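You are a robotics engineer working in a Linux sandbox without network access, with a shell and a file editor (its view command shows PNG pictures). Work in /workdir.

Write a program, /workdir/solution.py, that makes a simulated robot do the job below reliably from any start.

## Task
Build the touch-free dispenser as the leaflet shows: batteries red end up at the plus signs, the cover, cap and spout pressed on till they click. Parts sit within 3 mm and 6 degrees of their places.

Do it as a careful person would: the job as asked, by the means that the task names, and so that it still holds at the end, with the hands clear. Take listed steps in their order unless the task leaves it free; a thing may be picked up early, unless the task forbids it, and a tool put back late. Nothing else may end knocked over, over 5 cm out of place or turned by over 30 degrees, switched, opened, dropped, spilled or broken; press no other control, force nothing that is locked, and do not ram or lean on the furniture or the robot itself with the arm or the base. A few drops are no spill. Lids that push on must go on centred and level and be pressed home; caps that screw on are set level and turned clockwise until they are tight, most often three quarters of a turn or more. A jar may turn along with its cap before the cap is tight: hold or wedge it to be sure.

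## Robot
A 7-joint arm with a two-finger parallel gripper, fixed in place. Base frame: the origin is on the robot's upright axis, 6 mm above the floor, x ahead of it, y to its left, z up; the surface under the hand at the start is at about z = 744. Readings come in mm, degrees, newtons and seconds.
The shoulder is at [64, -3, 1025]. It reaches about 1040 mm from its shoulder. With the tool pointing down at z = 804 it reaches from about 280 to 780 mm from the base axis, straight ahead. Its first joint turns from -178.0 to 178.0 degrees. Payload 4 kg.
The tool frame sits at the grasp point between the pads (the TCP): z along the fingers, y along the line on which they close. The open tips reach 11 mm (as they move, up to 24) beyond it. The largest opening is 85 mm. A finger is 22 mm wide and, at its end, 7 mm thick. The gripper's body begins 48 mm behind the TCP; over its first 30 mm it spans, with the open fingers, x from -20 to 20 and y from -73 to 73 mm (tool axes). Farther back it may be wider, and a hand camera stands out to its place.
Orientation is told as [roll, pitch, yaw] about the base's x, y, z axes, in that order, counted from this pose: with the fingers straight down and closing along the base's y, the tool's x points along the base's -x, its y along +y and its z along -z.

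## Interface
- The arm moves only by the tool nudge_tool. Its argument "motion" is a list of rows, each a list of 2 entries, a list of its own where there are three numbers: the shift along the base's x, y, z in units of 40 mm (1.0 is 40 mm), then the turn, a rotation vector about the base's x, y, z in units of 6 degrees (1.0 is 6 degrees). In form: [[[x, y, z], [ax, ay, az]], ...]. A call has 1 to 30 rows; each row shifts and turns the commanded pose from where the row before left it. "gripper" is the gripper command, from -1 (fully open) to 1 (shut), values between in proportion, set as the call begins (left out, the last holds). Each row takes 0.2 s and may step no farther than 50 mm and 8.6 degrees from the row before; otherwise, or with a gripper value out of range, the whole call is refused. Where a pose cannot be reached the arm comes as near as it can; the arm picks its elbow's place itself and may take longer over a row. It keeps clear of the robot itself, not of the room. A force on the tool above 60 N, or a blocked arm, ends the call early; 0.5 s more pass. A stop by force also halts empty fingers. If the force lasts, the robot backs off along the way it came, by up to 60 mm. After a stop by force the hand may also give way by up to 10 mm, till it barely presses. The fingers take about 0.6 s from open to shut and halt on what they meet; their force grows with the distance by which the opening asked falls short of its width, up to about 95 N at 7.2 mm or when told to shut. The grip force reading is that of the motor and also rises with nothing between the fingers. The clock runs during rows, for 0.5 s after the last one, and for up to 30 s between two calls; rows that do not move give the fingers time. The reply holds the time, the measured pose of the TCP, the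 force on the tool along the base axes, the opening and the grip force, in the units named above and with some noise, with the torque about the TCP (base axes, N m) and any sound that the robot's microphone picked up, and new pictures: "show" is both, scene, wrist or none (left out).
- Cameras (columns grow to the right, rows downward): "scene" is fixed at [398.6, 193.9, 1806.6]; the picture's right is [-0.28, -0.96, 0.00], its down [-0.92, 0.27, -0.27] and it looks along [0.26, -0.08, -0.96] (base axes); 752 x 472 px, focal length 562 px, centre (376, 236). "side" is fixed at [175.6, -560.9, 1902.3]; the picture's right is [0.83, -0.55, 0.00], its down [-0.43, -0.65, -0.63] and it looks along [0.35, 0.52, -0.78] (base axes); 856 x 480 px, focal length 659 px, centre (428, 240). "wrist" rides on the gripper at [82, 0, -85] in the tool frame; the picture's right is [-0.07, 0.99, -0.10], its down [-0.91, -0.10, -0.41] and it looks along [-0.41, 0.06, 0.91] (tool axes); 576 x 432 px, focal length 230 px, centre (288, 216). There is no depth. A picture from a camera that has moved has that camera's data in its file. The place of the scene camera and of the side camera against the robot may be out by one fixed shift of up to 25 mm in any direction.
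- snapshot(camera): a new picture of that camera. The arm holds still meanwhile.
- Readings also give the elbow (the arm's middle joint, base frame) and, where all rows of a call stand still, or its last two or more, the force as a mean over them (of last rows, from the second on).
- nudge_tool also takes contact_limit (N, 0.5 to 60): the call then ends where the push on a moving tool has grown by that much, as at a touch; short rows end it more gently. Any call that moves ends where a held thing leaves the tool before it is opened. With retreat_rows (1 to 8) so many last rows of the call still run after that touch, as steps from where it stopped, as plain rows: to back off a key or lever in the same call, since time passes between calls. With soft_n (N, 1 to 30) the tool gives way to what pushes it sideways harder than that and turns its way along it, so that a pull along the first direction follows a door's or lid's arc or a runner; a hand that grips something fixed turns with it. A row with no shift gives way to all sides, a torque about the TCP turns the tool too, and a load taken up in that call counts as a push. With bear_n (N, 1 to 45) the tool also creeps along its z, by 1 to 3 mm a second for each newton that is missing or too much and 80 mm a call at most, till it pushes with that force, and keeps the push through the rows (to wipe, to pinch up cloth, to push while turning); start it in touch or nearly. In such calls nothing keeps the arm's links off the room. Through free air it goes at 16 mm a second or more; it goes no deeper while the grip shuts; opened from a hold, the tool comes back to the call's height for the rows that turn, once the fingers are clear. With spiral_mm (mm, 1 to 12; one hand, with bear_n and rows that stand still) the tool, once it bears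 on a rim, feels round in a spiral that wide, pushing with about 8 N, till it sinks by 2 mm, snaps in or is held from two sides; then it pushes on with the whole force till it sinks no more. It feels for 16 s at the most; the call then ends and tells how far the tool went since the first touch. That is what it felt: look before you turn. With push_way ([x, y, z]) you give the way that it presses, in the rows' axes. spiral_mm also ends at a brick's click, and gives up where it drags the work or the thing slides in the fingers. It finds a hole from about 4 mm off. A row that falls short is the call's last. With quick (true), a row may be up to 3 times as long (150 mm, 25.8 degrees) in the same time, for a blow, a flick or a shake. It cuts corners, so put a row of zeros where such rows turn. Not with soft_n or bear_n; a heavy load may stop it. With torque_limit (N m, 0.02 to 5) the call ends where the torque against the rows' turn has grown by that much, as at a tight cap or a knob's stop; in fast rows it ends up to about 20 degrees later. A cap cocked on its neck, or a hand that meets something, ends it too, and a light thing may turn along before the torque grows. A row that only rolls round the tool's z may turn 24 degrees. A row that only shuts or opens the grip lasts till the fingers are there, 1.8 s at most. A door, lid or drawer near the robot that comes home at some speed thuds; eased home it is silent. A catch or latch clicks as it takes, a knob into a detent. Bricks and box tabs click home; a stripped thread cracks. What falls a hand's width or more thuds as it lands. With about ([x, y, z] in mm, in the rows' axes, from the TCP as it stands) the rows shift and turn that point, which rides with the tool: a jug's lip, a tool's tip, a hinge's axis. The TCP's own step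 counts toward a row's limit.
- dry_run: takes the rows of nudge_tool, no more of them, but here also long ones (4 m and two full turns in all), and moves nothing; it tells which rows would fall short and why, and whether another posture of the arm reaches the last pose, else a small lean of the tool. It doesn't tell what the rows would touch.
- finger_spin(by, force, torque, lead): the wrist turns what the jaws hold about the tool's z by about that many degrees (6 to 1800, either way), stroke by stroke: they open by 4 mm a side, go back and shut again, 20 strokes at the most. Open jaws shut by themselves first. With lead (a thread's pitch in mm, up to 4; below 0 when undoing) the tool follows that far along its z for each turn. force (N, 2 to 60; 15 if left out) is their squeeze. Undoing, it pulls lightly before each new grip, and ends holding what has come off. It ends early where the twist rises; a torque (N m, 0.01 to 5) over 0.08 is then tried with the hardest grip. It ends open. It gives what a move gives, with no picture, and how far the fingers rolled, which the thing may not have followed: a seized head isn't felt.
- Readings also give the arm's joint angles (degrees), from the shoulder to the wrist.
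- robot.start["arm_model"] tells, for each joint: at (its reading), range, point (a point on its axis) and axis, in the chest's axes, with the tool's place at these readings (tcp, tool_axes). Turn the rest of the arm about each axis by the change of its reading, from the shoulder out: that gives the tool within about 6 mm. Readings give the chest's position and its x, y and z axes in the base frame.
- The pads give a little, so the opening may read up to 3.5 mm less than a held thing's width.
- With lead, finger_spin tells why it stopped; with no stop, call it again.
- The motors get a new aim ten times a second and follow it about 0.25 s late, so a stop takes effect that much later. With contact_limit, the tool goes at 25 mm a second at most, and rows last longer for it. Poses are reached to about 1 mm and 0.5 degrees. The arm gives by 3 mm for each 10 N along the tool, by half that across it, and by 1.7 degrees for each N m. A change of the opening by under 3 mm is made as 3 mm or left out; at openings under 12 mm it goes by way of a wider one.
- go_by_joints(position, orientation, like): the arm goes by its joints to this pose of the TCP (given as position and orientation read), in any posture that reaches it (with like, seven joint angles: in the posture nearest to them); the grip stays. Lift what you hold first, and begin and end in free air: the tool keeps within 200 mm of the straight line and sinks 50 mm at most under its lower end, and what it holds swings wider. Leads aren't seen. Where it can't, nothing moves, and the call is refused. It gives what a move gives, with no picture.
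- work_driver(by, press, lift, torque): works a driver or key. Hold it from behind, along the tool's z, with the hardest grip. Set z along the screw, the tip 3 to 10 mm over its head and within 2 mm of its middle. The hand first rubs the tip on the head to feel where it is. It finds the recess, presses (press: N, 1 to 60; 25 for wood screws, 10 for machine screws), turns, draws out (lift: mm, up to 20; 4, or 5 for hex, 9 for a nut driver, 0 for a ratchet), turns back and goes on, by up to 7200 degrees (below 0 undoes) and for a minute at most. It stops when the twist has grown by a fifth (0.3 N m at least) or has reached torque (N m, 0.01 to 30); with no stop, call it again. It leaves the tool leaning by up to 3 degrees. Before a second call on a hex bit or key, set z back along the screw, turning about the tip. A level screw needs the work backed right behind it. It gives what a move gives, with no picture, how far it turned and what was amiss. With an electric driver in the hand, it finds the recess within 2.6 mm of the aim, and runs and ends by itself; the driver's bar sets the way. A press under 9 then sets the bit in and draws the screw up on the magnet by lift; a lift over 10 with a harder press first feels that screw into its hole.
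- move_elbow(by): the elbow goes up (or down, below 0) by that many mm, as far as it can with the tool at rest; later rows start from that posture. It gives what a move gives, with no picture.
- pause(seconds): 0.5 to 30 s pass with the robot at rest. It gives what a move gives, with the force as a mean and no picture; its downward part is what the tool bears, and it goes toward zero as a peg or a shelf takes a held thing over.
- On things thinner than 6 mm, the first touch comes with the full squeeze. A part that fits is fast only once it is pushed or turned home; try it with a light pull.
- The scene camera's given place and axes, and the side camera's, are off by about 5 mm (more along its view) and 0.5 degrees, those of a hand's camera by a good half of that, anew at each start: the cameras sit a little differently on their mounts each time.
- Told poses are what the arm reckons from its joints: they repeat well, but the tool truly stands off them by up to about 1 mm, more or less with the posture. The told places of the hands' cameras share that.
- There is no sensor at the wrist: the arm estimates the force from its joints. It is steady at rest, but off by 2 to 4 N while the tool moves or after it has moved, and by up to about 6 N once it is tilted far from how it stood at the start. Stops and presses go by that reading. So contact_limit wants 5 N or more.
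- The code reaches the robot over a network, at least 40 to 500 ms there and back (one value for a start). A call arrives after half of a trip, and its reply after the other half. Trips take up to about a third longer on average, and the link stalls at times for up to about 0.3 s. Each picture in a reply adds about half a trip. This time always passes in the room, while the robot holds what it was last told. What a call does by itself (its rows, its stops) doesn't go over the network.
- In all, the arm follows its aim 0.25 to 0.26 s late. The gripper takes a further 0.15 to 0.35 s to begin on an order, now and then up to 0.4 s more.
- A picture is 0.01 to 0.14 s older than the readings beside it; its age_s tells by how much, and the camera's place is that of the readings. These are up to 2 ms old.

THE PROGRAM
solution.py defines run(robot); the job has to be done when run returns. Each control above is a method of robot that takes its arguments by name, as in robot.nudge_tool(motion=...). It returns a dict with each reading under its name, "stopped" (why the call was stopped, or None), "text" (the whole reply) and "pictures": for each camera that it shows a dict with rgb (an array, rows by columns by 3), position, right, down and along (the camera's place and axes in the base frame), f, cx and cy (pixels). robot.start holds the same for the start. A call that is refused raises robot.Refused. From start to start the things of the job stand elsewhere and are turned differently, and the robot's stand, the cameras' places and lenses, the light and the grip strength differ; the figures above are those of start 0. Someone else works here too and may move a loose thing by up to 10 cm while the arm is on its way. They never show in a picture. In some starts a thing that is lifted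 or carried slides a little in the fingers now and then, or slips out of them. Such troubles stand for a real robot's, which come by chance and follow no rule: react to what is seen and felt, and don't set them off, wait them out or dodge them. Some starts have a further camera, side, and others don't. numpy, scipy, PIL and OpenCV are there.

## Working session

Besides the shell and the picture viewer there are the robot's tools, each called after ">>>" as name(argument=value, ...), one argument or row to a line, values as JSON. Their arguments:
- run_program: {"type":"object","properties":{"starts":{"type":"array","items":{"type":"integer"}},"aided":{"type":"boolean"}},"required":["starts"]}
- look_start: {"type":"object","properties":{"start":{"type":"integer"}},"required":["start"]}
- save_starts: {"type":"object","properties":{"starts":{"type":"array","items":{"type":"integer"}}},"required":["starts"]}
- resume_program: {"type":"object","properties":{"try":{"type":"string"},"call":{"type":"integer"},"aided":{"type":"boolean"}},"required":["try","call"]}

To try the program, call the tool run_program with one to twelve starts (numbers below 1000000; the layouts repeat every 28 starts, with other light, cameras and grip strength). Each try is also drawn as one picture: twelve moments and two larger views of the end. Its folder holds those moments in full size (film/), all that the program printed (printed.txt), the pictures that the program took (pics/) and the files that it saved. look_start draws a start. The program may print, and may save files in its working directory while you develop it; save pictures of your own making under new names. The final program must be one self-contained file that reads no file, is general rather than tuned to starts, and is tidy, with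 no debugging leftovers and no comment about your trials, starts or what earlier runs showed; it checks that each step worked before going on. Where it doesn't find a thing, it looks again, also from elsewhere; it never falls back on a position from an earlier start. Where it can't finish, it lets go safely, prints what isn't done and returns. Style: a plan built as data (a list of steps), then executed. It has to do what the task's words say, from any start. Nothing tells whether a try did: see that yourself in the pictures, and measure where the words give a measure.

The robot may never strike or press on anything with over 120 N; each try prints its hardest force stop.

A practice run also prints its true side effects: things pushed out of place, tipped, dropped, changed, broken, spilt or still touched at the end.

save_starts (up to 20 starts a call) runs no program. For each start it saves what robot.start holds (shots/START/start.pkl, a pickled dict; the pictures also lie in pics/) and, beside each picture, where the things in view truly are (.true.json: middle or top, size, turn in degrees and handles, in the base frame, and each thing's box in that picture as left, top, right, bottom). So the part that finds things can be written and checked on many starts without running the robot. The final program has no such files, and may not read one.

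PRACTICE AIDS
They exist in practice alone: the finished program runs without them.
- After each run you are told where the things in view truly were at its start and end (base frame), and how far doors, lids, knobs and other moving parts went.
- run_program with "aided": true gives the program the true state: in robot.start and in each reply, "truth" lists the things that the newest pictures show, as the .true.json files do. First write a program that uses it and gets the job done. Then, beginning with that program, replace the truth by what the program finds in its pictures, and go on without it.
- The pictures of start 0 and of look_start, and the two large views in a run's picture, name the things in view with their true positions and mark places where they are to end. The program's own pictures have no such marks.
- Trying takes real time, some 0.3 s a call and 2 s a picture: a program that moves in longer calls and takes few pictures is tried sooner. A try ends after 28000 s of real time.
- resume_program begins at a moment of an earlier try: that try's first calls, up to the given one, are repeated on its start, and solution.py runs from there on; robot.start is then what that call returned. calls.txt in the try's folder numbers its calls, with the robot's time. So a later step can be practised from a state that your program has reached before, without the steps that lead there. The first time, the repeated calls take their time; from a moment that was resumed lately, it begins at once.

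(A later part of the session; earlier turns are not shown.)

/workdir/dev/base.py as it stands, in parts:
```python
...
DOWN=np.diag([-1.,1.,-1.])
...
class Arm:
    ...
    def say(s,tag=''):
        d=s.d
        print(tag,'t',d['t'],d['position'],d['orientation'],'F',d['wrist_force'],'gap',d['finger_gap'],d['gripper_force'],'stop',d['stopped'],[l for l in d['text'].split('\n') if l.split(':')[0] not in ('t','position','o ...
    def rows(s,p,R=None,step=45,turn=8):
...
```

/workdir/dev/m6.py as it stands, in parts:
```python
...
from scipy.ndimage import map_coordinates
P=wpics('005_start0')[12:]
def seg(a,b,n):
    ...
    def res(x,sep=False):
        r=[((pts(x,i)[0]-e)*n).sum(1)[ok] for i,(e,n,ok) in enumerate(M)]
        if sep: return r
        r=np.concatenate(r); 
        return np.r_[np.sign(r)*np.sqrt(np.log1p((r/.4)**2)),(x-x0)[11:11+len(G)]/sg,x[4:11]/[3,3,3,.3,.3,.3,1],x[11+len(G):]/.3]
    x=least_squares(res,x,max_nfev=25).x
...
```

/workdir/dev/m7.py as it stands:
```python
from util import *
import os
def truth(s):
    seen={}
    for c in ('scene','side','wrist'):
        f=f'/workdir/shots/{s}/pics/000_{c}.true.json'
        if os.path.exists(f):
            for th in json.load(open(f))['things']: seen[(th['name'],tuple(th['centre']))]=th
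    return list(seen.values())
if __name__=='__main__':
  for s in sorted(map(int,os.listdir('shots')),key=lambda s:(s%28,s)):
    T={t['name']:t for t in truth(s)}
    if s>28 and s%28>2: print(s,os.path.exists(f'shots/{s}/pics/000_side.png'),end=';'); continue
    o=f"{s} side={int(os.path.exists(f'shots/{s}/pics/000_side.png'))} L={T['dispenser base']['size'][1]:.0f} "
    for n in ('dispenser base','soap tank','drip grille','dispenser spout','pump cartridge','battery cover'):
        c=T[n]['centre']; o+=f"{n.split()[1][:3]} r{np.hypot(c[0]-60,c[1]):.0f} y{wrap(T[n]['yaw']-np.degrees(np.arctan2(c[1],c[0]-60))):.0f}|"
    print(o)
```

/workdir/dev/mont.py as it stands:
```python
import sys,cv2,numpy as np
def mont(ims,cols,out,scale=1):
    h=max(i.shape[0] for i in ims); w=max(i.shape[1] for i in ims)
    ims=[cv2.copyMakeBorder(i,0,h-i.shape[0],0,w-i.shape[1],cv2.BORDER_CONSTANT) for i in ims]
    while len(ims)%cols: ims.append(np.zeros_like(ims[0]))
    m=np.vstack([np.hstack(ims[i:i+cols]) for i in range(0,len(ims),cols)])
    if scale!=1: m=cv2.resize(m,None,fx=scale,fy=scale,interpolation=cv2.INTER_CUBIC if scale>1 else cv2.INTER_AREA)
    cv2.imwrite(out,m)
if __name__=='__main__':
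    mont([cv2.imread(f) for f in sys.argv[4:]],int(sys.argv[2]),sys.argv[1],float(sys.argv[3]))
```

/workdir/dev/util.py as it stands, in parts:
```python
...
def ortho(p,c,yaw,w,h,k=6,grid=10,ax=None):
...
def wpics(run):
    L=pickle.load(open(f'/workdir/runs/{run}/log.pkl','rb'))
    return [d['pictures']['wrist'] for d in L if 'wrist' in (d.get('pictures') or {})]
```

View /workdir/v/a.png

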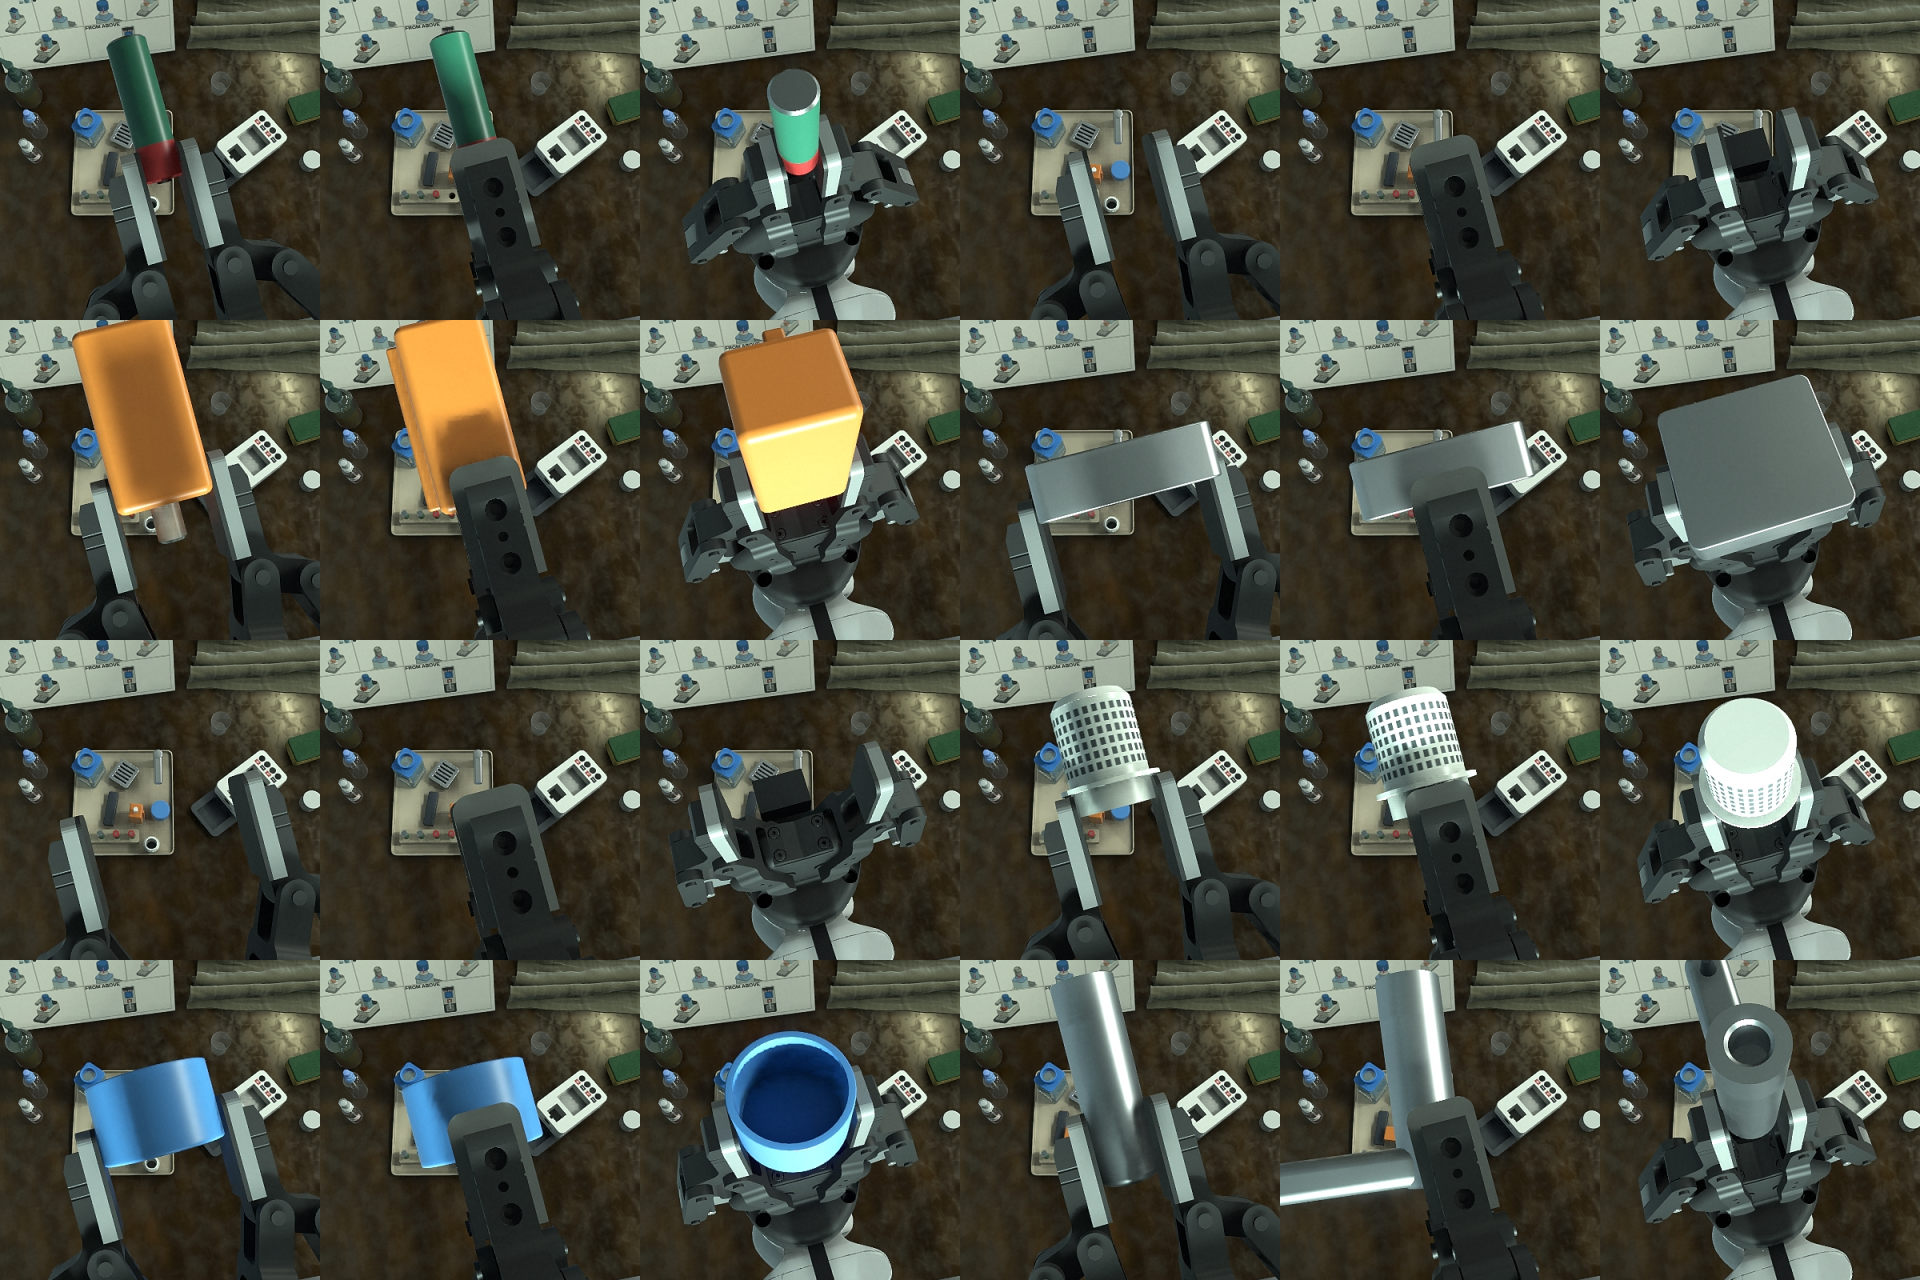

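```bash
cd /workdir; python3 - <<'E'
import sys; sys.path.insert(0,'dev')
from util import *
L=pickle.load(open('runs/009_start0/log.pkl','rb'))
for d in L[:20]: print(d['t'],d['position'],d['orientation'],d['wrist_force'],[int(q) for q in d['joint angles']],'reach' in d['text'])
S=[d for d in L[1:] if 'scene' in d['pictures']]
ims=[]
for d in S[3:]:
    R=Rot.from_euler('xyz',d['orientation'],degrees=True).as_matrix()@DOWN
    p=d['pictures']['scene']
    ax=np.c_[R[:,1] if d is not S[-1] else R[:,0],R[:,2]]
    p=dict(p,rgb=(255*(p['rgb']/255.)**.6).astype(np.uint8))
    ims.append(ortho(p,np.array(d['position'])-R[:,2]*60,0,200,200,2.4,20,ax))
mont(ims,4,'v/a.png')
E
```

```text
0.0 [300.2, 347.6, 1054.6] [-0.1, 0.0, 0.0] [0.0, 0.0, 0.0] [54, 16, -1, 86, 0, 78, 124] False
7.0 [499.8, -0.4, 999.9] [-0.2, -0.1, -179.8] [-0.3, -0.4, 1.1] [3, 20, 5, 90, -2, 69, 2] False
9.2 [601.5, -104.4, 886.7] [-0.2, -0.1, -179.8] [0.0, -0.5, 0.2] [-8, 40, 4, 77, -3, 62, 14] False
12.8 [650.7, -51.7, 867.5] [0.1, -0.1, 89.7] [0.0, -0.9, 0.6] [7, 48, 26, 68, -21, 67, -71] False
15.9 [703.7, -84.9, 848.2] [0.0, 0.1, 20.1] [-1.2, -0.9, 0.4] [7, 60, 40, 52, -34, 77, -135] False
21.3 [578.4, -103.6, 829.6] [0.0, 24.8, -179.9] [-0.7, -0.4, 0.2] [-25, 34, -14, 113, 12, 8, 3] False
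25.0 [649.3, -156.2, 867.4] [-0.1, 0.0, -89.8] [0.1, -0.7, 0.1] [-32, 55, -40, 62, 34, 73, 85] False
28.7 [648.5, -103.3, 923.7] [0.0, -20.2, 179.9] [-0.8, -1.1, 0.4] [-10, 69, -18, 15, 19, 116, 6] False
31.0 [600.1, 191.0, 999.6] [0.1, 0.0, 179.9] [-1.0, 0.3, -0.2] [7, 40, -25, 59, 16, 83, -29] False
32.8 [642.8, 175.5, 961.9] [0.0, 10.0, -164.9] [-1.0, -1.0, 0.3] [2, 40, -28, 69, 21, 65, -15] False
34.7 [715.2, 230.2, 863.4] [0.0, 24.7, -165.1] [-0.6, -1.0, -1.1] [9, 48, -20, 76, 30, 35, -26] False
37.4 [694.7, 223.7, 816.6] [0.3, 54.9, -164.7] [0.3, -0.8, 0.0] [45, 54, 34, 112, 14, -38, -38] False
39.8 [669.4, 71.0, 836.5] [0.2, 30.1, -164.8] [0.0, -0.9, -0.1] [-10, 41, -21, 101, 42, 11, -26] False
43.1 [689.4, 165.1, 804.9] [0.6, 49.9, 130.6] [0.8, -1.4, 1.1] [58, 69, 48, 75, 8, 42, -94] False
44.9 [567.3, 212.1, 793.2] [0.1, 39.9, 130.3] [1.1, -1.6, 0.0] [68, 59, 43, 91, 4, 39, -95] False
48.4 [526.6, 184.5, 782.4] [-8.9, 63.2, -174.0] [0.5, 1.9, 46.1] [73, 90, 59, 145, 0, -84, -78] False
52.0 [548.6, 186.4, 831.1] [0.0, 0.0, -164.8] [-0.7, -0.3, 0.4] [56, 60, 72, 89, 121, -75, -141] False
54.5 [641.4, 212.2, 889.4] [0.1, 0.1, 169.2] [-0.8, -1.5, 1.6] [47, 77, 102, 60, 95, -107, -175] True
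55.4 [642.6, 215.7, 876.8] [0.0, 0.1, 169.7] [-0.6, -0.7, 0.4] [47, 78, 101, 60, 95, -105, -175] True
56.9 [642.5, 215.7, 876.9] [0.1, 0.2, 169.7] [-0.5, -0.6, 0.3] [47, 78, 101, 60, 95, -105, -175] False
```

View /workdir/v/a.png

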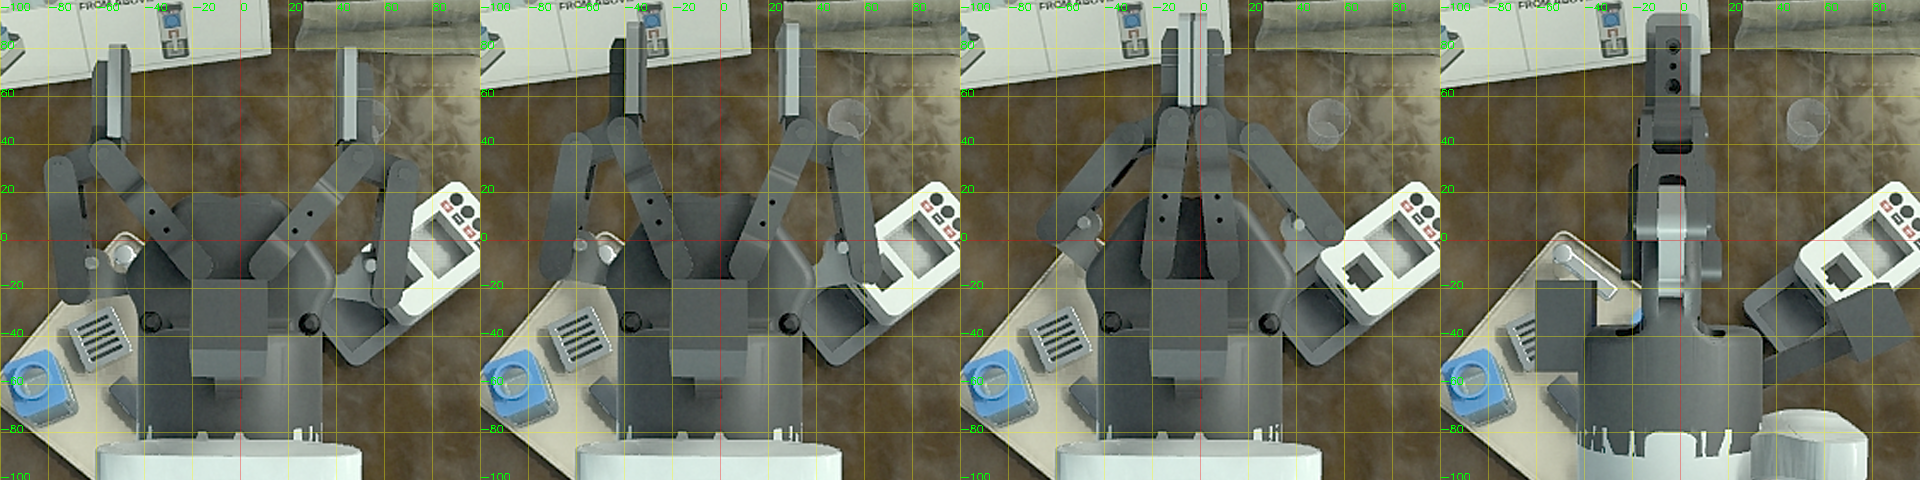

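```bash
cd /workdir; sed -i "s/^P=wpics('005_start0')\[12:\]/P=wpics('005_start0')[12:]+wpics('009_start0')[1:7]/; s/3,3,3,.3,.3,.3,1\]/3,3,3,.3,.3,.3,.01]/" dev/m6.py; python3 dev/m6.py | tail -18 | head -4; python3 - <<'E'
import sys; sys.path.insert(0,'dev')
from util import *
P=wpics('009_start0')
mont([P[i]['rgb'][:330,60:520,::-1] for i in (7,8,9,10,11,12)],3,'v/b.png',1.35)
E
```

```text
  2.1100e+00  3.5000e-01  1.2000e-01 -3.6000e-01  0.0000e+00] [0.12, 0.12, 0.13, 0.1, 0.11, 0.18, 0.16, 0.11, 0.12, 0.09, 0.11, 0.1, 0.14, 0.17]
[ 6.3846e+02 -7.5250e+01  8.0466e+02 -1.5790e+02 -2.9700e+00 -1.0200e+00
  2.7600e+00  3.6000e-01  1.1000e-01 -3.5000e-01  0.0000e+00] [0.13, 0.12, 0.14, 0.1, 0.11, 0.19, 0.17, 0.11, 0.11, 0.09, 0.12, 0.1, 0.13, 0.18]
{'W': 47.09, 'yf': -36.27, 'hy': 92.3, 'hp': 18.81, 'hr': 7.8, 'tw': 29.86, 't0': 15.6, 't1': 68.93, 'pw': 17.28, 'p0': -25.2, 'p1': 5.15, 'kw': 3.96, 'k0': -29.87, 'sw': 6.85, 's0': 72.98, 's1': 82.27}
```

View /workdir/v/b.png

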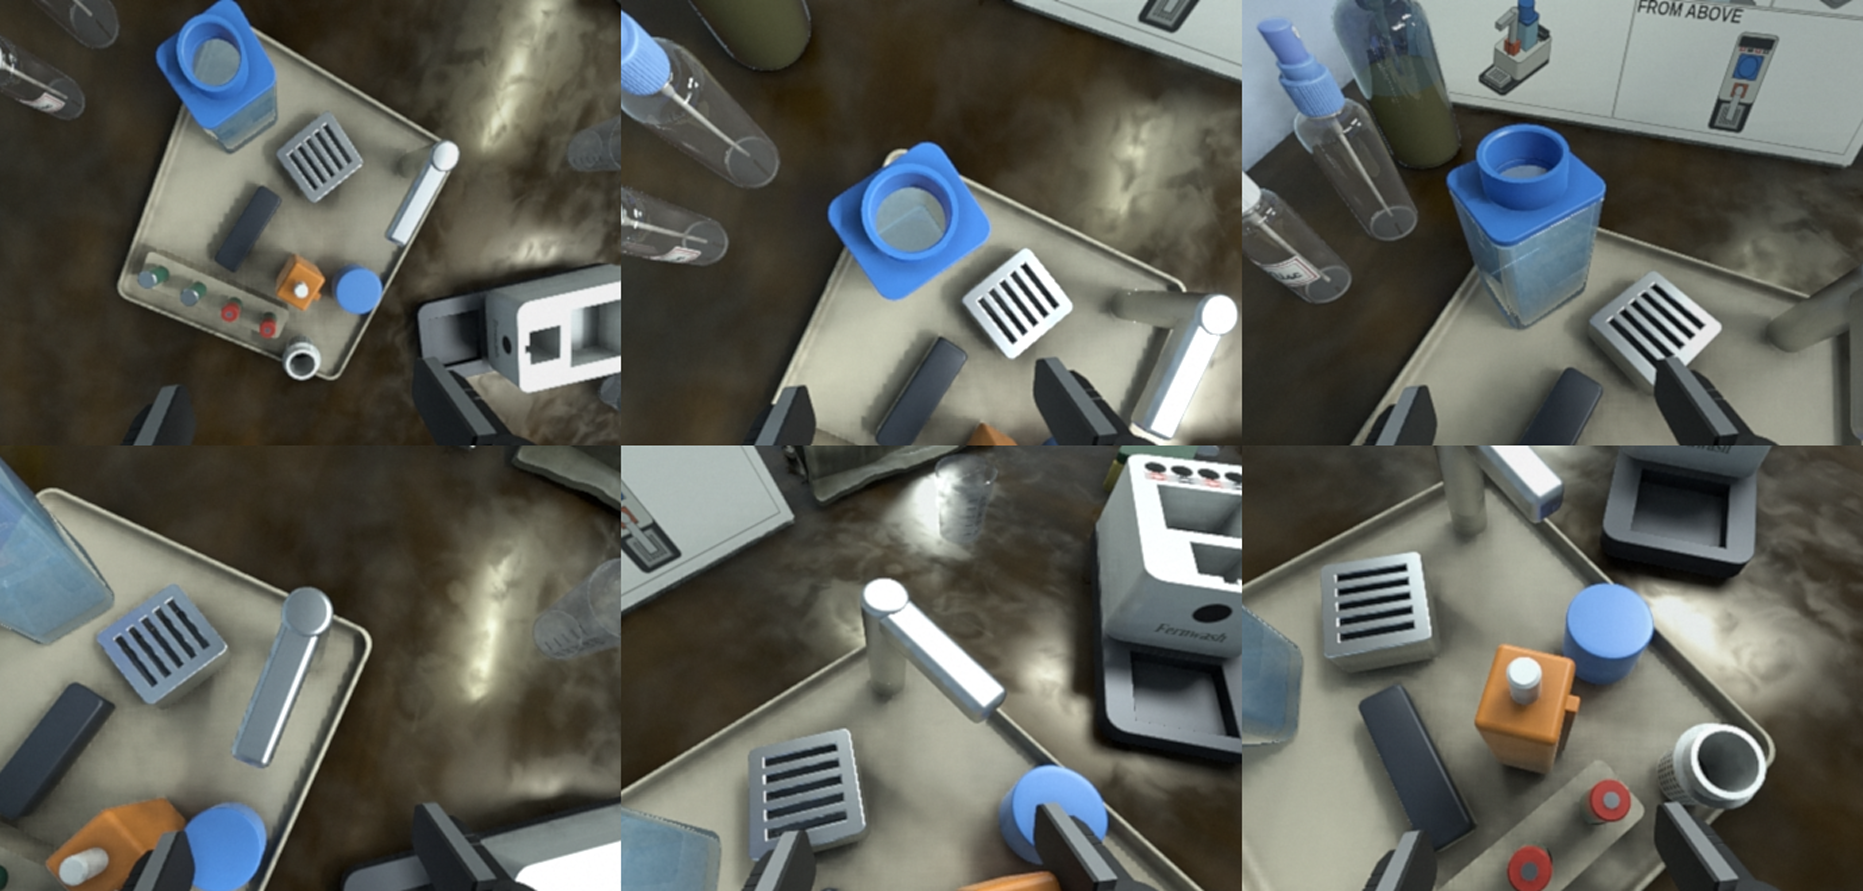

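```bash
cd /workdir; mkdir -p src; cat > src/10_geometry.py <<'E'
"""Builds the touch-free dispenser in the order of its leaflet.

The parts are found by fitting their known shapes to the edges in the wrist
camera's pictures. Lengths are in mm, angles in degrees, forces in N; a pose is
a 4 x 4 matrix in the robot's base frame unless its name says otherwise.
"""
import itertools
from collections import namedtuple

import cv2
import numpy as np
from scipy.spatial.transform import Rotation


# ------------------------------------------------------------------ geometry

def shift(x=0.0, y=0.0, z=0.0):
    pose = np.eye(4)
    pose[:3, 3] = x, y, z
    return pose


def turn(x=0.0, y=0.0, z=0.0):
    """The pose of a rotation vector."""
    pose = np.eye(4)
    pose[:3, :3] = cv2.Rodrigues(np.radians([float(x), float(y), float(z)]))[0]
    return pose


def upright(x, y, z, yaw=0.0):
    return shift(x, y, z) @ turn(z=yaw)


def inverse(pose):
    back = np.eye(4)
    back[:3, :3] = pose[:3, :3].T
    back[:3, 3] = -pose[:3, :3].T @ pose[:3, 3]
    return back


def moved(pose, points):
    return np.asarray(points, float) @ pose[:3, :3].T + pose[:3, 3]


def placed(pose, point):
    """The same attitude at another point."""
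    return shift(*(np.asarray(point) - pose[:3, 3])) @ pose


def about(point, rotation):
    """A rotation about a point."""
    return shift(*point) @ rotation @ shift(*-np.asarray(point))


def rotation_between(start, end):
    return Rotation.from_matrix(end[:3, :3] @ start[:3, :3].T).as_rotvec(degrees=True)


def norm(vector):
    return np.linalg.norm(vector, axis=-1)


def unit(vector):
    return vector / np.maximum(norm(vector), 1e-9)[..., None]


def wrap(angle, period=360.0):
    return (angle + period / 2) % period - period / 2


def heading(vector):
    return np.degrees(np.arctan2(vector[1], vector[0]))


def angle_between(one, other):
    return np.degrees(np.arccos(np.clip(np.dot(one, other), -1, 1)))


def outline(width, depth, radius):
    """The corners of a rounded rectangle, counter-clockwise."""
    steps = 8 if min(width, depth) <= 2 * radius + 1e-6 else 4
    corners = []
    for quarter, signs in enumerate([(1, 1), (-1, 1), (-1, -1), (1, -1)]):
        angles = (quarter + np.linspace(0, 1, steps + 1)) * np.pi / 2
        centre = np.maximum([width / 2 - radius, depth / 2 - radius], 1e-3) * signs
        corners.append(centre + max(radius, 1e-2) * np.c_[np.cos(angles), np.sin(angles)])
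    return np.vstack(corners)


def edge_samples(starts, ends, one_face, other_face):
    """Rows of point, direction, the two faces' normals and length along the given edges."""
    lengths = norm(ends - starts)
    counts = np.ceil(lengths / 2.5 - 0.04).astype(int)
    edge = np.repeat(np.arange(len(counts)), counts)
    along = np.concatenate([(np.arange(count) + 0.5) / max(count, 1) for count in counts])
    points = starts[edge] + along[:, None] * (ends - starts)[edge]
    return np.c_[points, unit(ends - starts)[edge], one_face[edge], other_face[edge],
                 lengths[edge] / counts[edge]]


def mark(width, depth, radius, z, x=0.0, y=0.0):
    """The edge samples of an opening or a label in a top face."""
    ring = outline(width, depth, radius) + (x, y)
    ring = np.c_[ring, np.full(len(ring), z)]
    up = np.tile([0.0, 0.0, 1.0], (len(ring), 1))
    return edge_samples(ring, np.roll(ring, -1, 0), up, 0 * up)


class Solid:
    """A box with rounded corners, or a cylinder, whose two rims may be rounded too."""

    def __init__(self, width, depth, radius, low, high, x=0.0, y=0.0, top=0.0, foot=0.0):
        arc = np.radians([0, 30, 60, 90])
        rings = [(foot - foot * np.sin(a), low + foot - foot * np.cos(a)) for a in (arc if foot else [0])]
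        rings += [(top - top * np.cos(a), high - top + top * np.sin(a)) for a in (arc if top else [0])]
        here = np.array([np.insert(outline(width - 2 * inset, depth - 2 * inset, radius - inset) + (x, y), 2, z, 1)
                         for inset, z in rings])
        onward = np.roll(here, -1, 1)
        sides = unit(np.cross(unit(onward - here)[1:] + unit(onward - here)[:-1], here[1:] - here[:-1]))
        up = np.tile([0.0, 0.0, 1.0], (1, here.shape[1], 1))
        faces = np.concatenate([-up, sides, up])
        edges = [(here, onward, faces[:-1], faces[1:]), (here[:-1], here[1:], sides, np.roll(sides, 1, 1))]
        self.edges = np.vstack([edge_samples(*(part.reshape(-1, 3) for part in kind)) for kind in edges])
        self.normals = np.unique(faces.reshape(-1, 3).round(3), axis=0)
        self.offsets = (here.reshape(-1, 3) @ self.normals.T).max(0)
        self.centre = np.array([x, y, (low + high) / 2])
        self.half = np.array([width, depth, high - low]) / 2
        self.radius = radius

    def distance(self, points):
        """How far the points lie outside; negative inside."""
        over = np.abs(points - self.centre) - self.half
        flat = over[..., :2] + self.radius
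        side = norm(np.maximum(flat, 0)) + np.minimum(flat.max(-1), 0) - self.radius
        both = np.stack([side, over[..., 2]], -1)
        return norm(np.maximum(both, 0)) + np.minimum(both.max(-1), 0)

    def hides(self, points, eye, margin):
        """Which of the points it hides from the eye, when grown by the margin."""
        rays = eye - points
        near = norm(np.cross(unit(rays), self.centre - eye)) < norm(self.half) + abs(margin)
        room = self.offsets + margin - points[near] @ self.normals.T
        rate = rays[near] @ self.normals.T + 1e-9
        enter = np.where(rate < 0, room / rate, 0).max(1, initial=0)
        leave = np.where(rate > 0, room / rate, 1).min(1, initial=1)
        near[near] = enter < leave
        return near


def rod(diameter, low, high, **more):
    return Solid(diameter, diameter, diameter / 2, low, high, **more)


def ring(diameter, z, x=0.0, y=0.0):
    return mark(diameter, diameter, diameter / 2, z, x, y)


class Shape:
    """A thing made of solids, with marks on their tops."""

    def __init__(self, solids, marks=()):
        self.solids = solids
        self.edges = np.vstack([solid.edges for solid in solids] + list(marks))
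        self.height = self.edges[:, 2].max()

    def distance(self, points):
        return np.min([solid.distance(points) for solid in self.solids], 0)

    def hides(self, points, eye, margin):
        return np.any([solid.hides(points, eye, margin) for solid in self.solids], 0)

    def edges_seen_from(self, eye):
        """The samples of its silhouette, sharp edges and marks that an eye sees."""
        rays = eye - self.edges[:, :3]
        one, other = self.edges[:, 6:9], self.edges[:, 9:12]
        sees_one, sees_other = (rays * one).sum(1) > 0, (rays * other).sum(1) > 0
        sharp = (one * other).sum(1) < 0.5
        edges = self.edges[(sees_one != sees_other) | (sharp & sees_one)]
        return edges[~self.hides(edges[:, :3] + 0.3 * unit(edges[:, 6:9] + edges[:, 9:12]), eye, 0.0)]
E
python3 - <<'E'
import sys; sys.path.insert(0,'/workdir/dev')
from m7 import *
D={}
for s in range(28):
    T={t['name']:t for t in truth(s)}
    k=T['dispenser base']['size'][1]/211; z0=T['dispenser base']['centre'][2]-29*k
    for n,t in T.items():
        if 'size' in t and any(w in n for w in ('disp','tank','batt','drip','cartr')): D.setdefault(n,[]).append(np.r_[np.array(t['size'])/k,(np.array(t['foot_top_z'])-z0)/k])
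for n,v in D.items(): print(n,np.round(np.mean(v,0),2))
E
```

```text
dispenser base [ 9.199e+01  2.110e+02  5.792e+01 -7.000e-02  5.807e+01]
battery [14.1  13.54 50.56  3.93 54.38]
drip grille [55.95 51.92 17.03  3.93 20.93]
pump cartridge [32.03 32.03 73.06  3.93 76.96]
soap tank [ 55.95  49.96  99.06   3.93 103.02]
tank strainer [35.21 33.46 39.53  3.93 43.47]
battery cover [79.99 22.96 14.43  3.93 18.54]
tank cap [42.31 42.31 26.75  3.93 30.78]
dispenser spout [21.99 78.77 70.03  0.72 75.1 ]
dispenser parts tray [230.38 250.36  26.04  -0.37  26.07]
```

```bash
cd /workdir; cat > src/30_edges.py <<'E'


# ------------------------------------------------------- fitting shapes to edges

Body = namedtuple("Body", "shape pose scale")
Trace = namedtuple("Trace", "points weights pixels normals")


class View:
    """A picture with its camera's pose and, for the wrist camera, the hand's."""

    def __init__(self, picture, mount=np.eye(4), tool=None, gap=None):
        self.rgb = np.asarray(picture["rgb"])
        self.smooth = cv2.GaussianBlur(self.rgb.astype(np.float32), (0, 0), 0.6)
        self.focal = picture["f"]
        self.centre = np.array([picture["cx"], picture["cy"]]) - 0.5
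        self.told = shift(*picture["position"])
        self.told[:3, :3] = np.c_[picture["right"], picture["down"], picture["along"]]
        self.mount, self.tool, self.gap = mount, tool, gap

    @property
    def pose(self):
        return self.told @ self.mount

    @property
    def eye(self):
        return self.pose[:3, 3]

    def image_of(self, local):
        return self.centre + self.focal * local[..., :2] / np.maximum(local[..., 2:], 1.0)

    def pixels(self, points):
        return self.image_of(moved(inverse(self.pose), points))

    def on_level(self, pixels, z):
        """Where the pixels' rays meet a level plane."""
        flat = (np.asarray(pixels, float) - self.centre) / self.focal
        rays = np.insert(flat, 2, 1.0, -1) @ self.pose[:3, :3].T
        return self.eye + rays * (z - self.eye[2]) / np.minimum(rays[..., 2:], -1e-3)

    def frames(self, pixels, border=4):
        size = np.array(self.rgb.shape[1::-1])
        return ((pixels > border) & (pixels < size - 1 - border)).all(-1)

    def shows(self, points, others=()):
        """Which points are in the picture and hidden neither by the hand nor by other bodies."""
        shown = self.frames(self.pixels(points))
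        hand = [] if self.tool is None else [Body(hand_shape(self.gap), self.tool, 1.0)]
        for bodies, margin in ((hand, 0.5), (others, -0.3)):
            for shape, pose, scale in bodies:
                local = moved(inverse(pose), np.vstack([points[shown], self.eye])) / scale
                shown[shown] = ~shape.hides(local[:-1], local[-1], margin)
        return shown

    def colours(self, pixels):
        if pixels.size == 0:
            return np.zeros(pixels.shape[:-1] + (3,), np.float32)
        grid = pixels.astype(np.float32).reshape(len(pixels), -1, 2)
        colours = cv2.remap(self.smooth, grid, None, cv2.INTER_CUBIC, borderMode=cv2.BORDER_REPLICATE)
        return colours.reshape(pixels.shape[:-1] + (3,))

    def trace(self, body, others=()):
        """The edge samples of a body that should show in this picture."""
        edges = body.shape.edges_seen_from(moved(inverse(body.pose), self.eye) / body.scale)
        edges = edges[self.shows(moved(body.pose, edges[:, :3] * body.scale), others)]
        pixels, onward = (self.pixels(moved(body.pose, (edges[:, :3] + step * edges[:, 3:6]) * body.scale))
                          for step in (0.0, 0.1))
        weights = np.minimum(edges[:, 12] * norm(onward - pixels) / 0.4, 1.0)
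        return Trace(edges[:, :3], weights, pixels, unit(onward - pixels)[:, ::-1] * (1, -1))

    def edge_offsets(self, trace, reach):
        """For each sample, how many pixels along its normal an edge lies, and how clear it is."""
        steps = np.arange(-reach - 1.0, reach + 1.01, 0.25)
        line = trace.pixels[:, None] + steps[:, None] * trace.normals[:, None]
        beside = trace.normals[:, None, ::-1] * (1, -1)
        profile = sum(self.colours(line + side * beside) for side in (-1.2, 0.0, 1.2)) / 3
        rise = norm(profile[:, 6:] - profile[:, :-6])
        before, here, after, steps = rise[:, :-2], rise[:, 1:-1], rise[:, 2:], steps[4:-4]
        merit = np.where((here >= before) & (here > after), here / (here + 25) * np.exp(-(steps / reach) ** 2 / 2), 0)
        best = np.arange(len(merit)), merit.argmax(1)
        fine = (before - after)[best] / np.minimum((before + after - 2 * here)[best], -1e-6) / 8
        clear = np.clip((here[best] - 2.5) / 7, 0, 1) * (merit[best] > 0)
        return steps[best[1]] + np.clip(fine, -0.2, 0.2), clear


def support(body, views, others=(), within=0.9):
    """The share of a body's edges that the pictures show where they should be."""
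    found, expected = 0.0, 3.0
    for view in views:
        trace = view.trace(body, others)
        offsets, clear = view.edge_offsets(trace, within + 0.6)
        found += (trace.weights * clear)[np.abs(offsets) < within].sum()
        expected += trace.weights.sum()
    return found / expected


def fit_edges(bodies_at, spread, views, others=(), reaches=(5, 3, 2, 1.5)):
    """The parameters, about 0 within their spread, that lay the bodies' edges on the pictures'.

    bodies_at(parameters) gives one body for each view.
    """
    spread = np.asarray(spread, float)
    values = np.zeros(len(spread))
    cameras = [inverse(view.pose) for view in views]
    for reach in reaches:
        traces = [view.trace(body, others) for view, body in zip(views, bodies_at(values * spread))]
        found = [view.edge_offsets(trace, reach) for view, trace in zip(views, traces)]
        offsets = np.concatenate([offset for offset, _ in found])
        trust = np.concatenate([trace.weights * clear for trace, (_, clear) in zip(traces, found)])

        def misses(trial):
            return np.concatenate([
                ((view.image_of(moved(camera @ body.pose, trace.points * body.scale)) - trace.pixels)
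                 * trace.normals).sum(1)
                for view, camera, trace, body in zip(views, cameras, traces, bodies_at(trial * spread))]) - offsets

        miss = misses(values)
        slopes = np.stack([(misses(values + 0.01 * step) - miss) / 0.01 for step in np.eye(len(values))], 1)
        change = np.zeros(len(values))
        for width in np.geomspace(reach, max(reach / 5, 0.4), 6):
            weights = trust / (1 + ((miss + slopes @ change) / width) ** 2)
            change = -np.linalg.solve((slopes.T * weights) @ slopes + np.eye(len(values)),
                                      slopes.T @ (weights * miss) + values)
        values += change
    return values * spread


def nudged(pose, change, pivot=(0.0, 0.0, 0.0)):
    """A pose after a shift and a turn, both in its own axes."""
    return pose @ shift(*change[:3]) @ about(pivot, turn(*change[3:6]))


def fit_pose(body, views, spread, others=(), reaches=(5, 3, 2, 1.5)):
    """A body's pose refined; the spread is that of its shift and turn in its own axes."""
    change = fit_edges(lambda trial: [body._replace(pose=nudged(body.pose, trial))] * len(views),
                       spread, views, others, reaches)
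    return body._replace(pose=nudged(body.pose, change))
E
cat > src/20_shapes.py <<'E'


# ------------------------------------------------------------------ the hand

FULLY_OPEN = 85.0
DOWN = turn(y=180)


def tip_reach(gap):
    """How far the fingertips stand beyond the TCP; they swing forward as they shut."""
    return np.sqrt(57.5 ** 2 - (gap / 2 - 5.5) ** 2) - 33.1


def hand_shape(gap, made={}):
    gap = round(gap)
    if gap not in made:
        tip, half = tip_reach(gap), gap / 2
        solids = [Solid(40, 90, 6, -105, -50), rod(78, -150, -103), rod(92, -300, -150),
                  Solid(36, 32, 2, -122, -90, x=88), Solid(28, 32, 2, -126, -86, x=-45),
                  Solid(50, 100, 10, -175, -145, x=55)]
        finger = [(22, half, half + 7, tip - 38, tip), (16, half + 7, half + 13.5, tip - 44, tip - 6),
                  (28, half, half + 16, tip - 56, tip - 38), (28, half + 8, half + 31, tip - 58, tip - 44),
                  (28, 0, min(half + 41, 74), tip - 68, tip - 54), (28, 0, min(half + 53, 74), tip - 80, tip - 66),
                  (28, 0, min(half + 64, 74), -96, tip - 78), (39, 0, half * 0.7 + 18, -86, tip - 62)]
        solids += [Solid(width, outer - inner, 0.5, low, high, y=side * (inner + outer) / 2)
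                   for width, inner, outer, low, high in finger for side in (1, -1)]
        made[gap] = Shape(solids)
    return made[gap]
E
cat > dev/lib.py <<'E'
import glob,sys,os,pickle,json,time
sys.path.insert(0,'/workdir/dev')
for _f in sorted(glob.glob('/workdir/src/*.py')): exec(compile(open(_f).read(),_f,'exec'))
from mont import mont
np.set_printoptions(precision=2,suppress=True,linewidth=170)
def tool_of(d):
    T=shift(*d['position']); T[:3,:3]=Rotation.from_euler('xyz',d['orientation'],degrees=True).as_matrix(); return T@DOWN
def rundir(n): return glob.glob(f'/workdir/runs/{int(n):03d}_*')[0]
def loadlog(n): return pickle.load(open(rundir(n)+'/log.pkl','rb'))
def wviews(n,mount=np.eye(4)):
    out=[]
    for d in loadlog(n):
        if 'position' in d: last=d
        if 'wrist' in (d.get('pictures') or {}): out.append(View(d['pictures']['wrist'],mount,tool_of(last),last['finger_gap']))
    return out
def draw(view,bodies,others=(),size=400,crop=True,gamma=1):
    tr=[view.trace(b,others) for b in bodies]; px=np.vstack([t.pixels for t in tr]+[np.zeros((0,2))])
    H,W=view.rgb.shape[:2]
    if crop and len(px): c=(px.max(0)+px.min(0))/2; h=(px.max(0)-px.min(0)).max()/2+(8 if crop is True else crop); k=size/2/h; o=c-h; sz=(size,size)
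    else: k=size/H; o=np.zeros(2); sz=(int(W*k),size)
    im=cv2.warpAffine((255*(view.rgb[...,::-1]/255.)**gamma).astype(np.uint8),np.array([[k,0,-k*o[0]],[0,k,-k*o[1]]]),sz,flags=cv2.INTER_CUBIC)
    for t in tr:
        off,cl=view.edge_offsets(t,1.5)
        for p,a,b in zip(t.pixels,off,cl): cv2.circle(im,tuple(int(x*16) for x in (p-o)*k),14,(0,255,0) if abs(a)<.9 and b>.5 else (255,0,255),-1,cv2.LINE_AA,4)
    return im
E
cat > dev/m8.py <<'E'
from lib import *
M=shift(-2.97,-1.02,2.76)@turn(.36,.11,-.35)
V=wviews(5,M)[1:12]+wviews(9,M)[7:13]; VB=wviews(5,M)[12:]+wviews(9,M)[1:7]
s=1.044; z=744.3+4*s
def cover(w,d,r,h,f): return Shape([Solid(w,d,r,0,h,top=f)])
def pump(w,d,r,h,f,kw,kh,sd,sh,sy): return Shape([Solid(w,d,r,0,h,top=f,foot=f),Solid(kw,8,.8,0,kh,y=-14,top=.8),rod(sd,h,sh,top=.8,y=sy)])
def grille(w,d,r,h,sw,sl,sp): return Shape([Solid(w,d,r,0,h)],[mark(sw,sl,.1,h,x=i*sp) for i in range(-2,3)])
def tank(w,d,r,h,t,nd,ni,nh,r2): return Shape([Solid(56,50,r2,0,h-t),Solid(w,d,r,h-t,h,top=.8),rod(nd,h,nh)],[ring(ni,nh)])
def strainer(bd,f0,f1,fd,cd,ci,h): return Shape([rod(bd,0,f0,foot=1.5),rod(fd,f0,f1),rod(cd,f1,h)],[ring(ci,h)])
def cap(d,h,f): return Shape([rod(d,0,h,top=f)])
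def spout(d,h,aw,al,a0,a1,f): return Shape([rod(d,0,h),Solid(aw,al,f,a0,a1,y=-al/2,top=f,foot=f)])
def batt(d,h,nd,nh): return Shape([rod(d,0,h),rod(nd,h,nh)])
def batt2(d,h): return Shape([rod(d,0,h)])
J=[(cover,(688,224,z,156),[80,23,4,14.5,1.5]),(pump,(653.8,170.9,z,-22),[32,28,2.5,59,2,6.4,58,10.4,73,0]),(grille,(762,170,z,138),[56,52,4,17,4.5,40,9]),(tank,(787,248,z,-46),[56,50,5,85,3,35,29,99,4]),
(strainer,(576,154,z,0),[28,27.5,29.5,35,27,22,39.5]),(cap,(651,112,z,0),[42.3,26.8,1]),(spout,(752,90,z,-105),[22,70,17,68,56,69,3]),(batt,(609,191,z,0),[14,49,5.5,50.5]),(batt2,(628,260,z,0),[14,50.5])]
B=[Body(f(*g),upright(*p),s) for f,p,g in J]
B[6]=B[6]._replace(pose=B[6].pose@turn(x=3))
rack=Body(Shape([Solid(136,24,3,0,22)]),upright(623,242.5,z,75),s)
ims=[]
for i,(f,p,g) in enumerate(J):
    if len(sys.argv)>1 and f.__name__ not in sys.argv: continue
    O=B[:i]+B[i+1:]+[rack]; b=B[i]; g=np.array(g,float)
    vs=[v for v in V if len(v.trace(b,O).points)>30]
    sp=[3,3,.3,.01,.01,3] if f is not spout else [3,3,.3,2,2,3]
    b=fit_pose(b,vs,sp,O)
    x=fit_edges(lambda t:[Body(f(*(g+t[6:])),nudged(b.pose,t),s)]*len(vs),sp+[1 if v>3.5 else .15 for v in g],vs,O,(3,2,1.5,1.5))
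    b=Body(f(*(g+x[6:])),nudged(b.pose,x),s); B[i]=b
    print(f.__name__,b.pose[:3,3],b.pose[:3,2],round(heading(b.pose[:,0]),1),dict(zip(f.__code__.co_varnames,(g+x[6:]).round(2).tolist())),np.array([support(b,[v],O) for v in vs]))
    vs.sort(key=lambda v:-v.trace(b,O).weights.sum())
    ims+=[draw(v,[b],O,300) for v in (vs[0],vs[3])]
mont(ims,6,'v/a.png')
E
time python3 dev/m8.py
```

```text
cover [687.46 224.35 747.7 ] [-0. -0.  1.] 155.8 {'w': 80.0, 'd': 23.0, 'r': 4.0, 'h': 14.5, 'f': 1.5} [0.93 0.87 0.94 0.78 0.68 0.66 0.63 0.71 0.91 0.57 0.54 0.91 0.89 0.89 0.55 0.18]
pump [652.73 171.06 748.22] [0. 0. 1.] -21.8 {'w': 32.0, 'd': 28.0, 'r': 2.5, 'h': 59.0, 'f': 2.0, 'kw': 6.4, 'kh': 58.0, 'sd': 10.4, 'sh': 73.0, 'sy': 0.0} [0.92 0.89 0.9  0.9  0.93 0.82 0.83 0.62 0.82 0.87 0.83 0.85 0.81 0.2  0.29 0.3 ]
grille [760.85 170.05 747.96] [ 0. -0.  1.] 138.4 {'w': 56.0, 'd': 52.0, 'r': 4.0, 'h': 17.0, 'sw': 4.5, 'sl': 40.0, 'sp': 9.0} [0.94 0.88 0.9  0.94 0.75 0.72 0.87 0.88 0.94 0.89 0.83 0.9  0.85 0.83 0.31]
tank [787.01 249.29 748.07] [-0. -0.  1.] -46.3 {'w': 56.0, 'd': 50.0, 'r': 5.0, 'h': 85.0, 't': 3.0, 'nd': 35.0, 'ni': 29.0, 'nh': 99.0, 'r2': 4.0} [0.55 0.7  0.53 0.56 0.18 0.58 0.35 0.67 0.54 0.64 0.39 0.38 0.38 0.77 0.08]
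strainer [574.76 153.84 750.  ] [0. 0. 1.] -1.0 {'bd': 28.0, 'f0': 27.5, 'f1': 29.5, 'fd': 35.0, 'cd': 27.0, 'ci': 22.0, 'h': 39.5} [0.68 0.53 0.7  0.61 0.62 0.63 0.6  0.55 0.67 0.61 0.65 0.71 0.18]
cap [650.46 111.72 748.67] [ 0. -0.  1.] -0.3 {'d': 42.3, 'h': 26.8, 'f': 1.0} [0.89 0.9  0.89 0.78 0.85 0.87 0.95 0.85 0.87 0.92 0.79 0.81 0.9  0.21]
spout [751.58  86.73 747.48] [-0.04  0.07  1.  ] -105.5 {'d': 22.0, 'h': 70.0, 'aw': 17.0, 'al': 68.0, 'a0': 56.0, 'a1': 69.0, 'f': 3.0} [0.41 0.18 0.43 0.39 0.4  0.4  0.41 0.49 0.54 0.47 0.51 0.36 0.25 0.16 0.21]
batt [608.25 191.41 748.33] [-0. -0.  1.] 0.0 {'d': 14.0, 'h': 49.0, 'nd': 5.5, 'nh': 50.5} [0.81 0.73 0.81 0.72 0.87 0.79 0.81 0.67 0.78 0.73 0.81 0.81 0.68 0.15]
batt2 [626.88 259.73 747.9 ] [ 0. -0.  1.] -0.2 {'d': 14.0, 'h': 50.5} [0.64 0.66 0.69 0.73 0.6  0.81 0.62 0.74 0.85 0.82 0.8  0.67 0.  ]
real	0m6.980s
user	0m7.043s
sys	0m0.092s
```

```bash
cd /workdir; cat >> dev/lib.py <<'E'
def fit_shape(f,g,b,vs,sp,O=(),reaches=(3,2,2,1.5,1.5),gs=None):
    from scipy.spatial import cKDTree
    g=np.array(g,float)+.013; g0=g.copy(); gs=np.array([1 if abs(v)>3.5 else .15 for v in g]) if gs is None else np.array(gs)
    for reach in reaches:
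        b=b._replace(shape=f(*g)); E=b.shape.edges[:,:3]; tree=cKDTree(E); D=[]
        for e in np.eye(len(g)):
            for h in (1e-3,-1e-3):
                E2=f(*(g+e*h)).edges[:,:3]
                if len(E2)==len(E): D.append((E2-E)/h); break
            else: D.append(0*E)
        A=[];r=[];w=[]
        for v in vs:
            t=v.trace(b,O); off,cl=v.edge_offsets(t,reach); ix=tree.query(t.points)[1]
            m=lambda pose,P:((v.pixels(moved(pose,P*b.scale))-t.pixels)*t.normals).sum(1)/.01
            A.append(np.stack([m(nudged(b.pose,e*sp*.01),t.points) for e in np.eye(6)]+[m(b.pose,t.points+d[ix]*q*.01) for d,q in zip(D,gs)],1)); r.append(off); w.append(t.weights*cl)
        A=np.vstack(A);r=np.concatenate(r);w=np.concatenate(w); x=np.zeros(A.shape[1])
        for wd in np.geomspace(reach,.4,6):
            ww=w/(1+((A@x-r)/wd)**2); x=np.linalg.solve((A.T*ww)@A+np.eye(len(x)),A.T@(ww*r))
        b=b._replace(pose=nudged(b.pose,x[:6]*sp)); g=np.where(abs(g0)<=3.6,np.maximum(g+x[6:]*gs,.05),g+x[6:]*gs)
    b=b._replace(shape=f(*g))
    print(f.__name__,b.pose[:3,3],b.pose[:3,2],round(heading(b.pose[:,0]),1),dict(zip(f.__code__.co_varnames,g.round(2).tolist())),round(support(b,vs,O),2))
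    return b
E
python3 - <<'E'
s=open('/workdir/dev/m8.py').read()
s=s.replace('[7:13]','[7:9]').replace("z=744.3+4*s","z=743.9+4*s")
i=s.index("    x=fit_edges"); j=s.index("    vs.sort")
s=s[:i]+"    b=B[i]=fit_shape(f,g,b,vs,np.array(sp),O)\n"+s[j:]
s=s.replace("sp=[3,3,.3,.01,.01,3] if f is not spout else [3,3,.3,2,2,3]","sp=[3,3,.01,.01,.01,3] if f is not spout else [3,3,.01,2,2,3]")
s=s.replace("(752,90,z,-105)","(752.5,87,z,-105)").replace("turn(x=3)","turn(x=3)")
s=s.replace("mont(ims","""def base(W,D,r,f,hy,hp,hd,tw,td,ty,pw,pd,py,ph,pl,pyy,pr,gw,gd,gy,PW):
    return Shape([Solid(W,D,r,ph,58,top=f),Solid(PW,pl,pr,0,ph,y=pyy)],[ring(hd,58,(i-1.5)*hp,hy) for i in range(4)]+[mark(tw,td,0,58,y=ty),mark(pw,pd,0,58,y=py),mark(gw,gd,0,ph,y=gy)])
g=[90,140,10,.5,53,18,15.1,57.2,51.2,5,33.2,29.2,-45,14,211,-34.5,11,57.2,53.2,-104,92]
b=Body(base(*g),upright(639,-77,744.1,-157.9)@shift(0,34.5*s),s)
b=fit_shape(base,g,b,VB,np.array([3,3,.3,.01,.01,3]))
ims+=[draw(v,[b],(),300) for v in VB[:6]]
mont(ims""")
open('/workdir/dev/m8.py','w').write(s)
E
time python3 dev/m8.py
```

```text
cover [687.43 224.37 748.08] [-0. -0.  1.] 155.7 {'w': 79.76, 'd': 22.85, 'r': 4.28, 'h': 14.2, 'f': 1.52} 0.82
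pump [652.8  171.   748.08] [ 0. -0.  1.] -21.5 {'w': 31.62, 'd': 27.84, 'r': 2.54, 'h': 59.71, 'f': 2.29, 'kw': 5.51, 'kh': 58.54, 'sd': 10.01, 'sh': 73.08, 'sy': 0.06} 0.93
grille [760.82 170.11 748.08] [ 0. -0.  1.] 138.3 {'w': 56.09, 'd': 52.11, 'r': 4.5, 'h': 16.57, 'sw': 4.1, 'sl': 35.8, 'sp': 8.99} 0.93
tank [786.63 248.71 748.08] [-0. -0.  1.] -46.1 {'w': 55.99, 'd': 49.67, 'r': 6.85, 'h': 85.44, 't': 2.42, 'nd': 36.49, 'ni': 31.16, 'nh': 98.6, 'r2': 7.75} 0.78
strainer [574.96 153.89 748.08] [0. 0. 1.] -1.4 {'bd': 28.42, 'f0': 31.5, 'f1': 31.54, 'fd': 35.78, 'cd': 29.03, 'ci': 23.34, 'h': 40.17} 0.9
cap [650.39 111.7  748.08] [ 0. -0.  1.] -0.2 {'d': 42.24, 'h': 27.44, 'f': 0.97} 0.94
spout [751.09  89.3  747.99] [-0.04 -0.02  1.  ] -108.3 {'d': 21.72, 'h': 69.31, 'aw': 16.46, 'al': 67.8, 'a0': 58.13, 'a1': 70.43, 'f': 3.04} 0.34
batt [608.23 191.36 748.08] [ 0. -0.  1.] -0.4 {'d': 13.81, 'h': 49.37, 'nd': 5.13, 'nh': 51.1} 0.88
batt2 [626.71 259.9  748.08] [ 0. -0.  1.] -0.9 {'d': 13.86, 'h': 49.84} 0.81
base [ 652.23 -109.35  743.96] [ 0. -0.  1.] -157.9 {'W': 90.44, 'D': 140.51, 'r': 11.17, 'f': 0.26, 'hy': 53.17, 'hp': 18.01, 'hd': 15.0, 'tw': 57.19, 'td': 51.07, 'ty': 5.17, 'pw': 33.1, 'pd': 29.09, 'py': -44.97, 'ph': 14.4, 'pl': 210.61, 'pyy': -34.42, 'pr': 11.64, 'gw': 57.46, 'gd': 53.27, 'gy': -103.79, 'PW': 91.41} 0.94
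real	0m7.132s
user	0m7.680s
sys	0m0.142s
```

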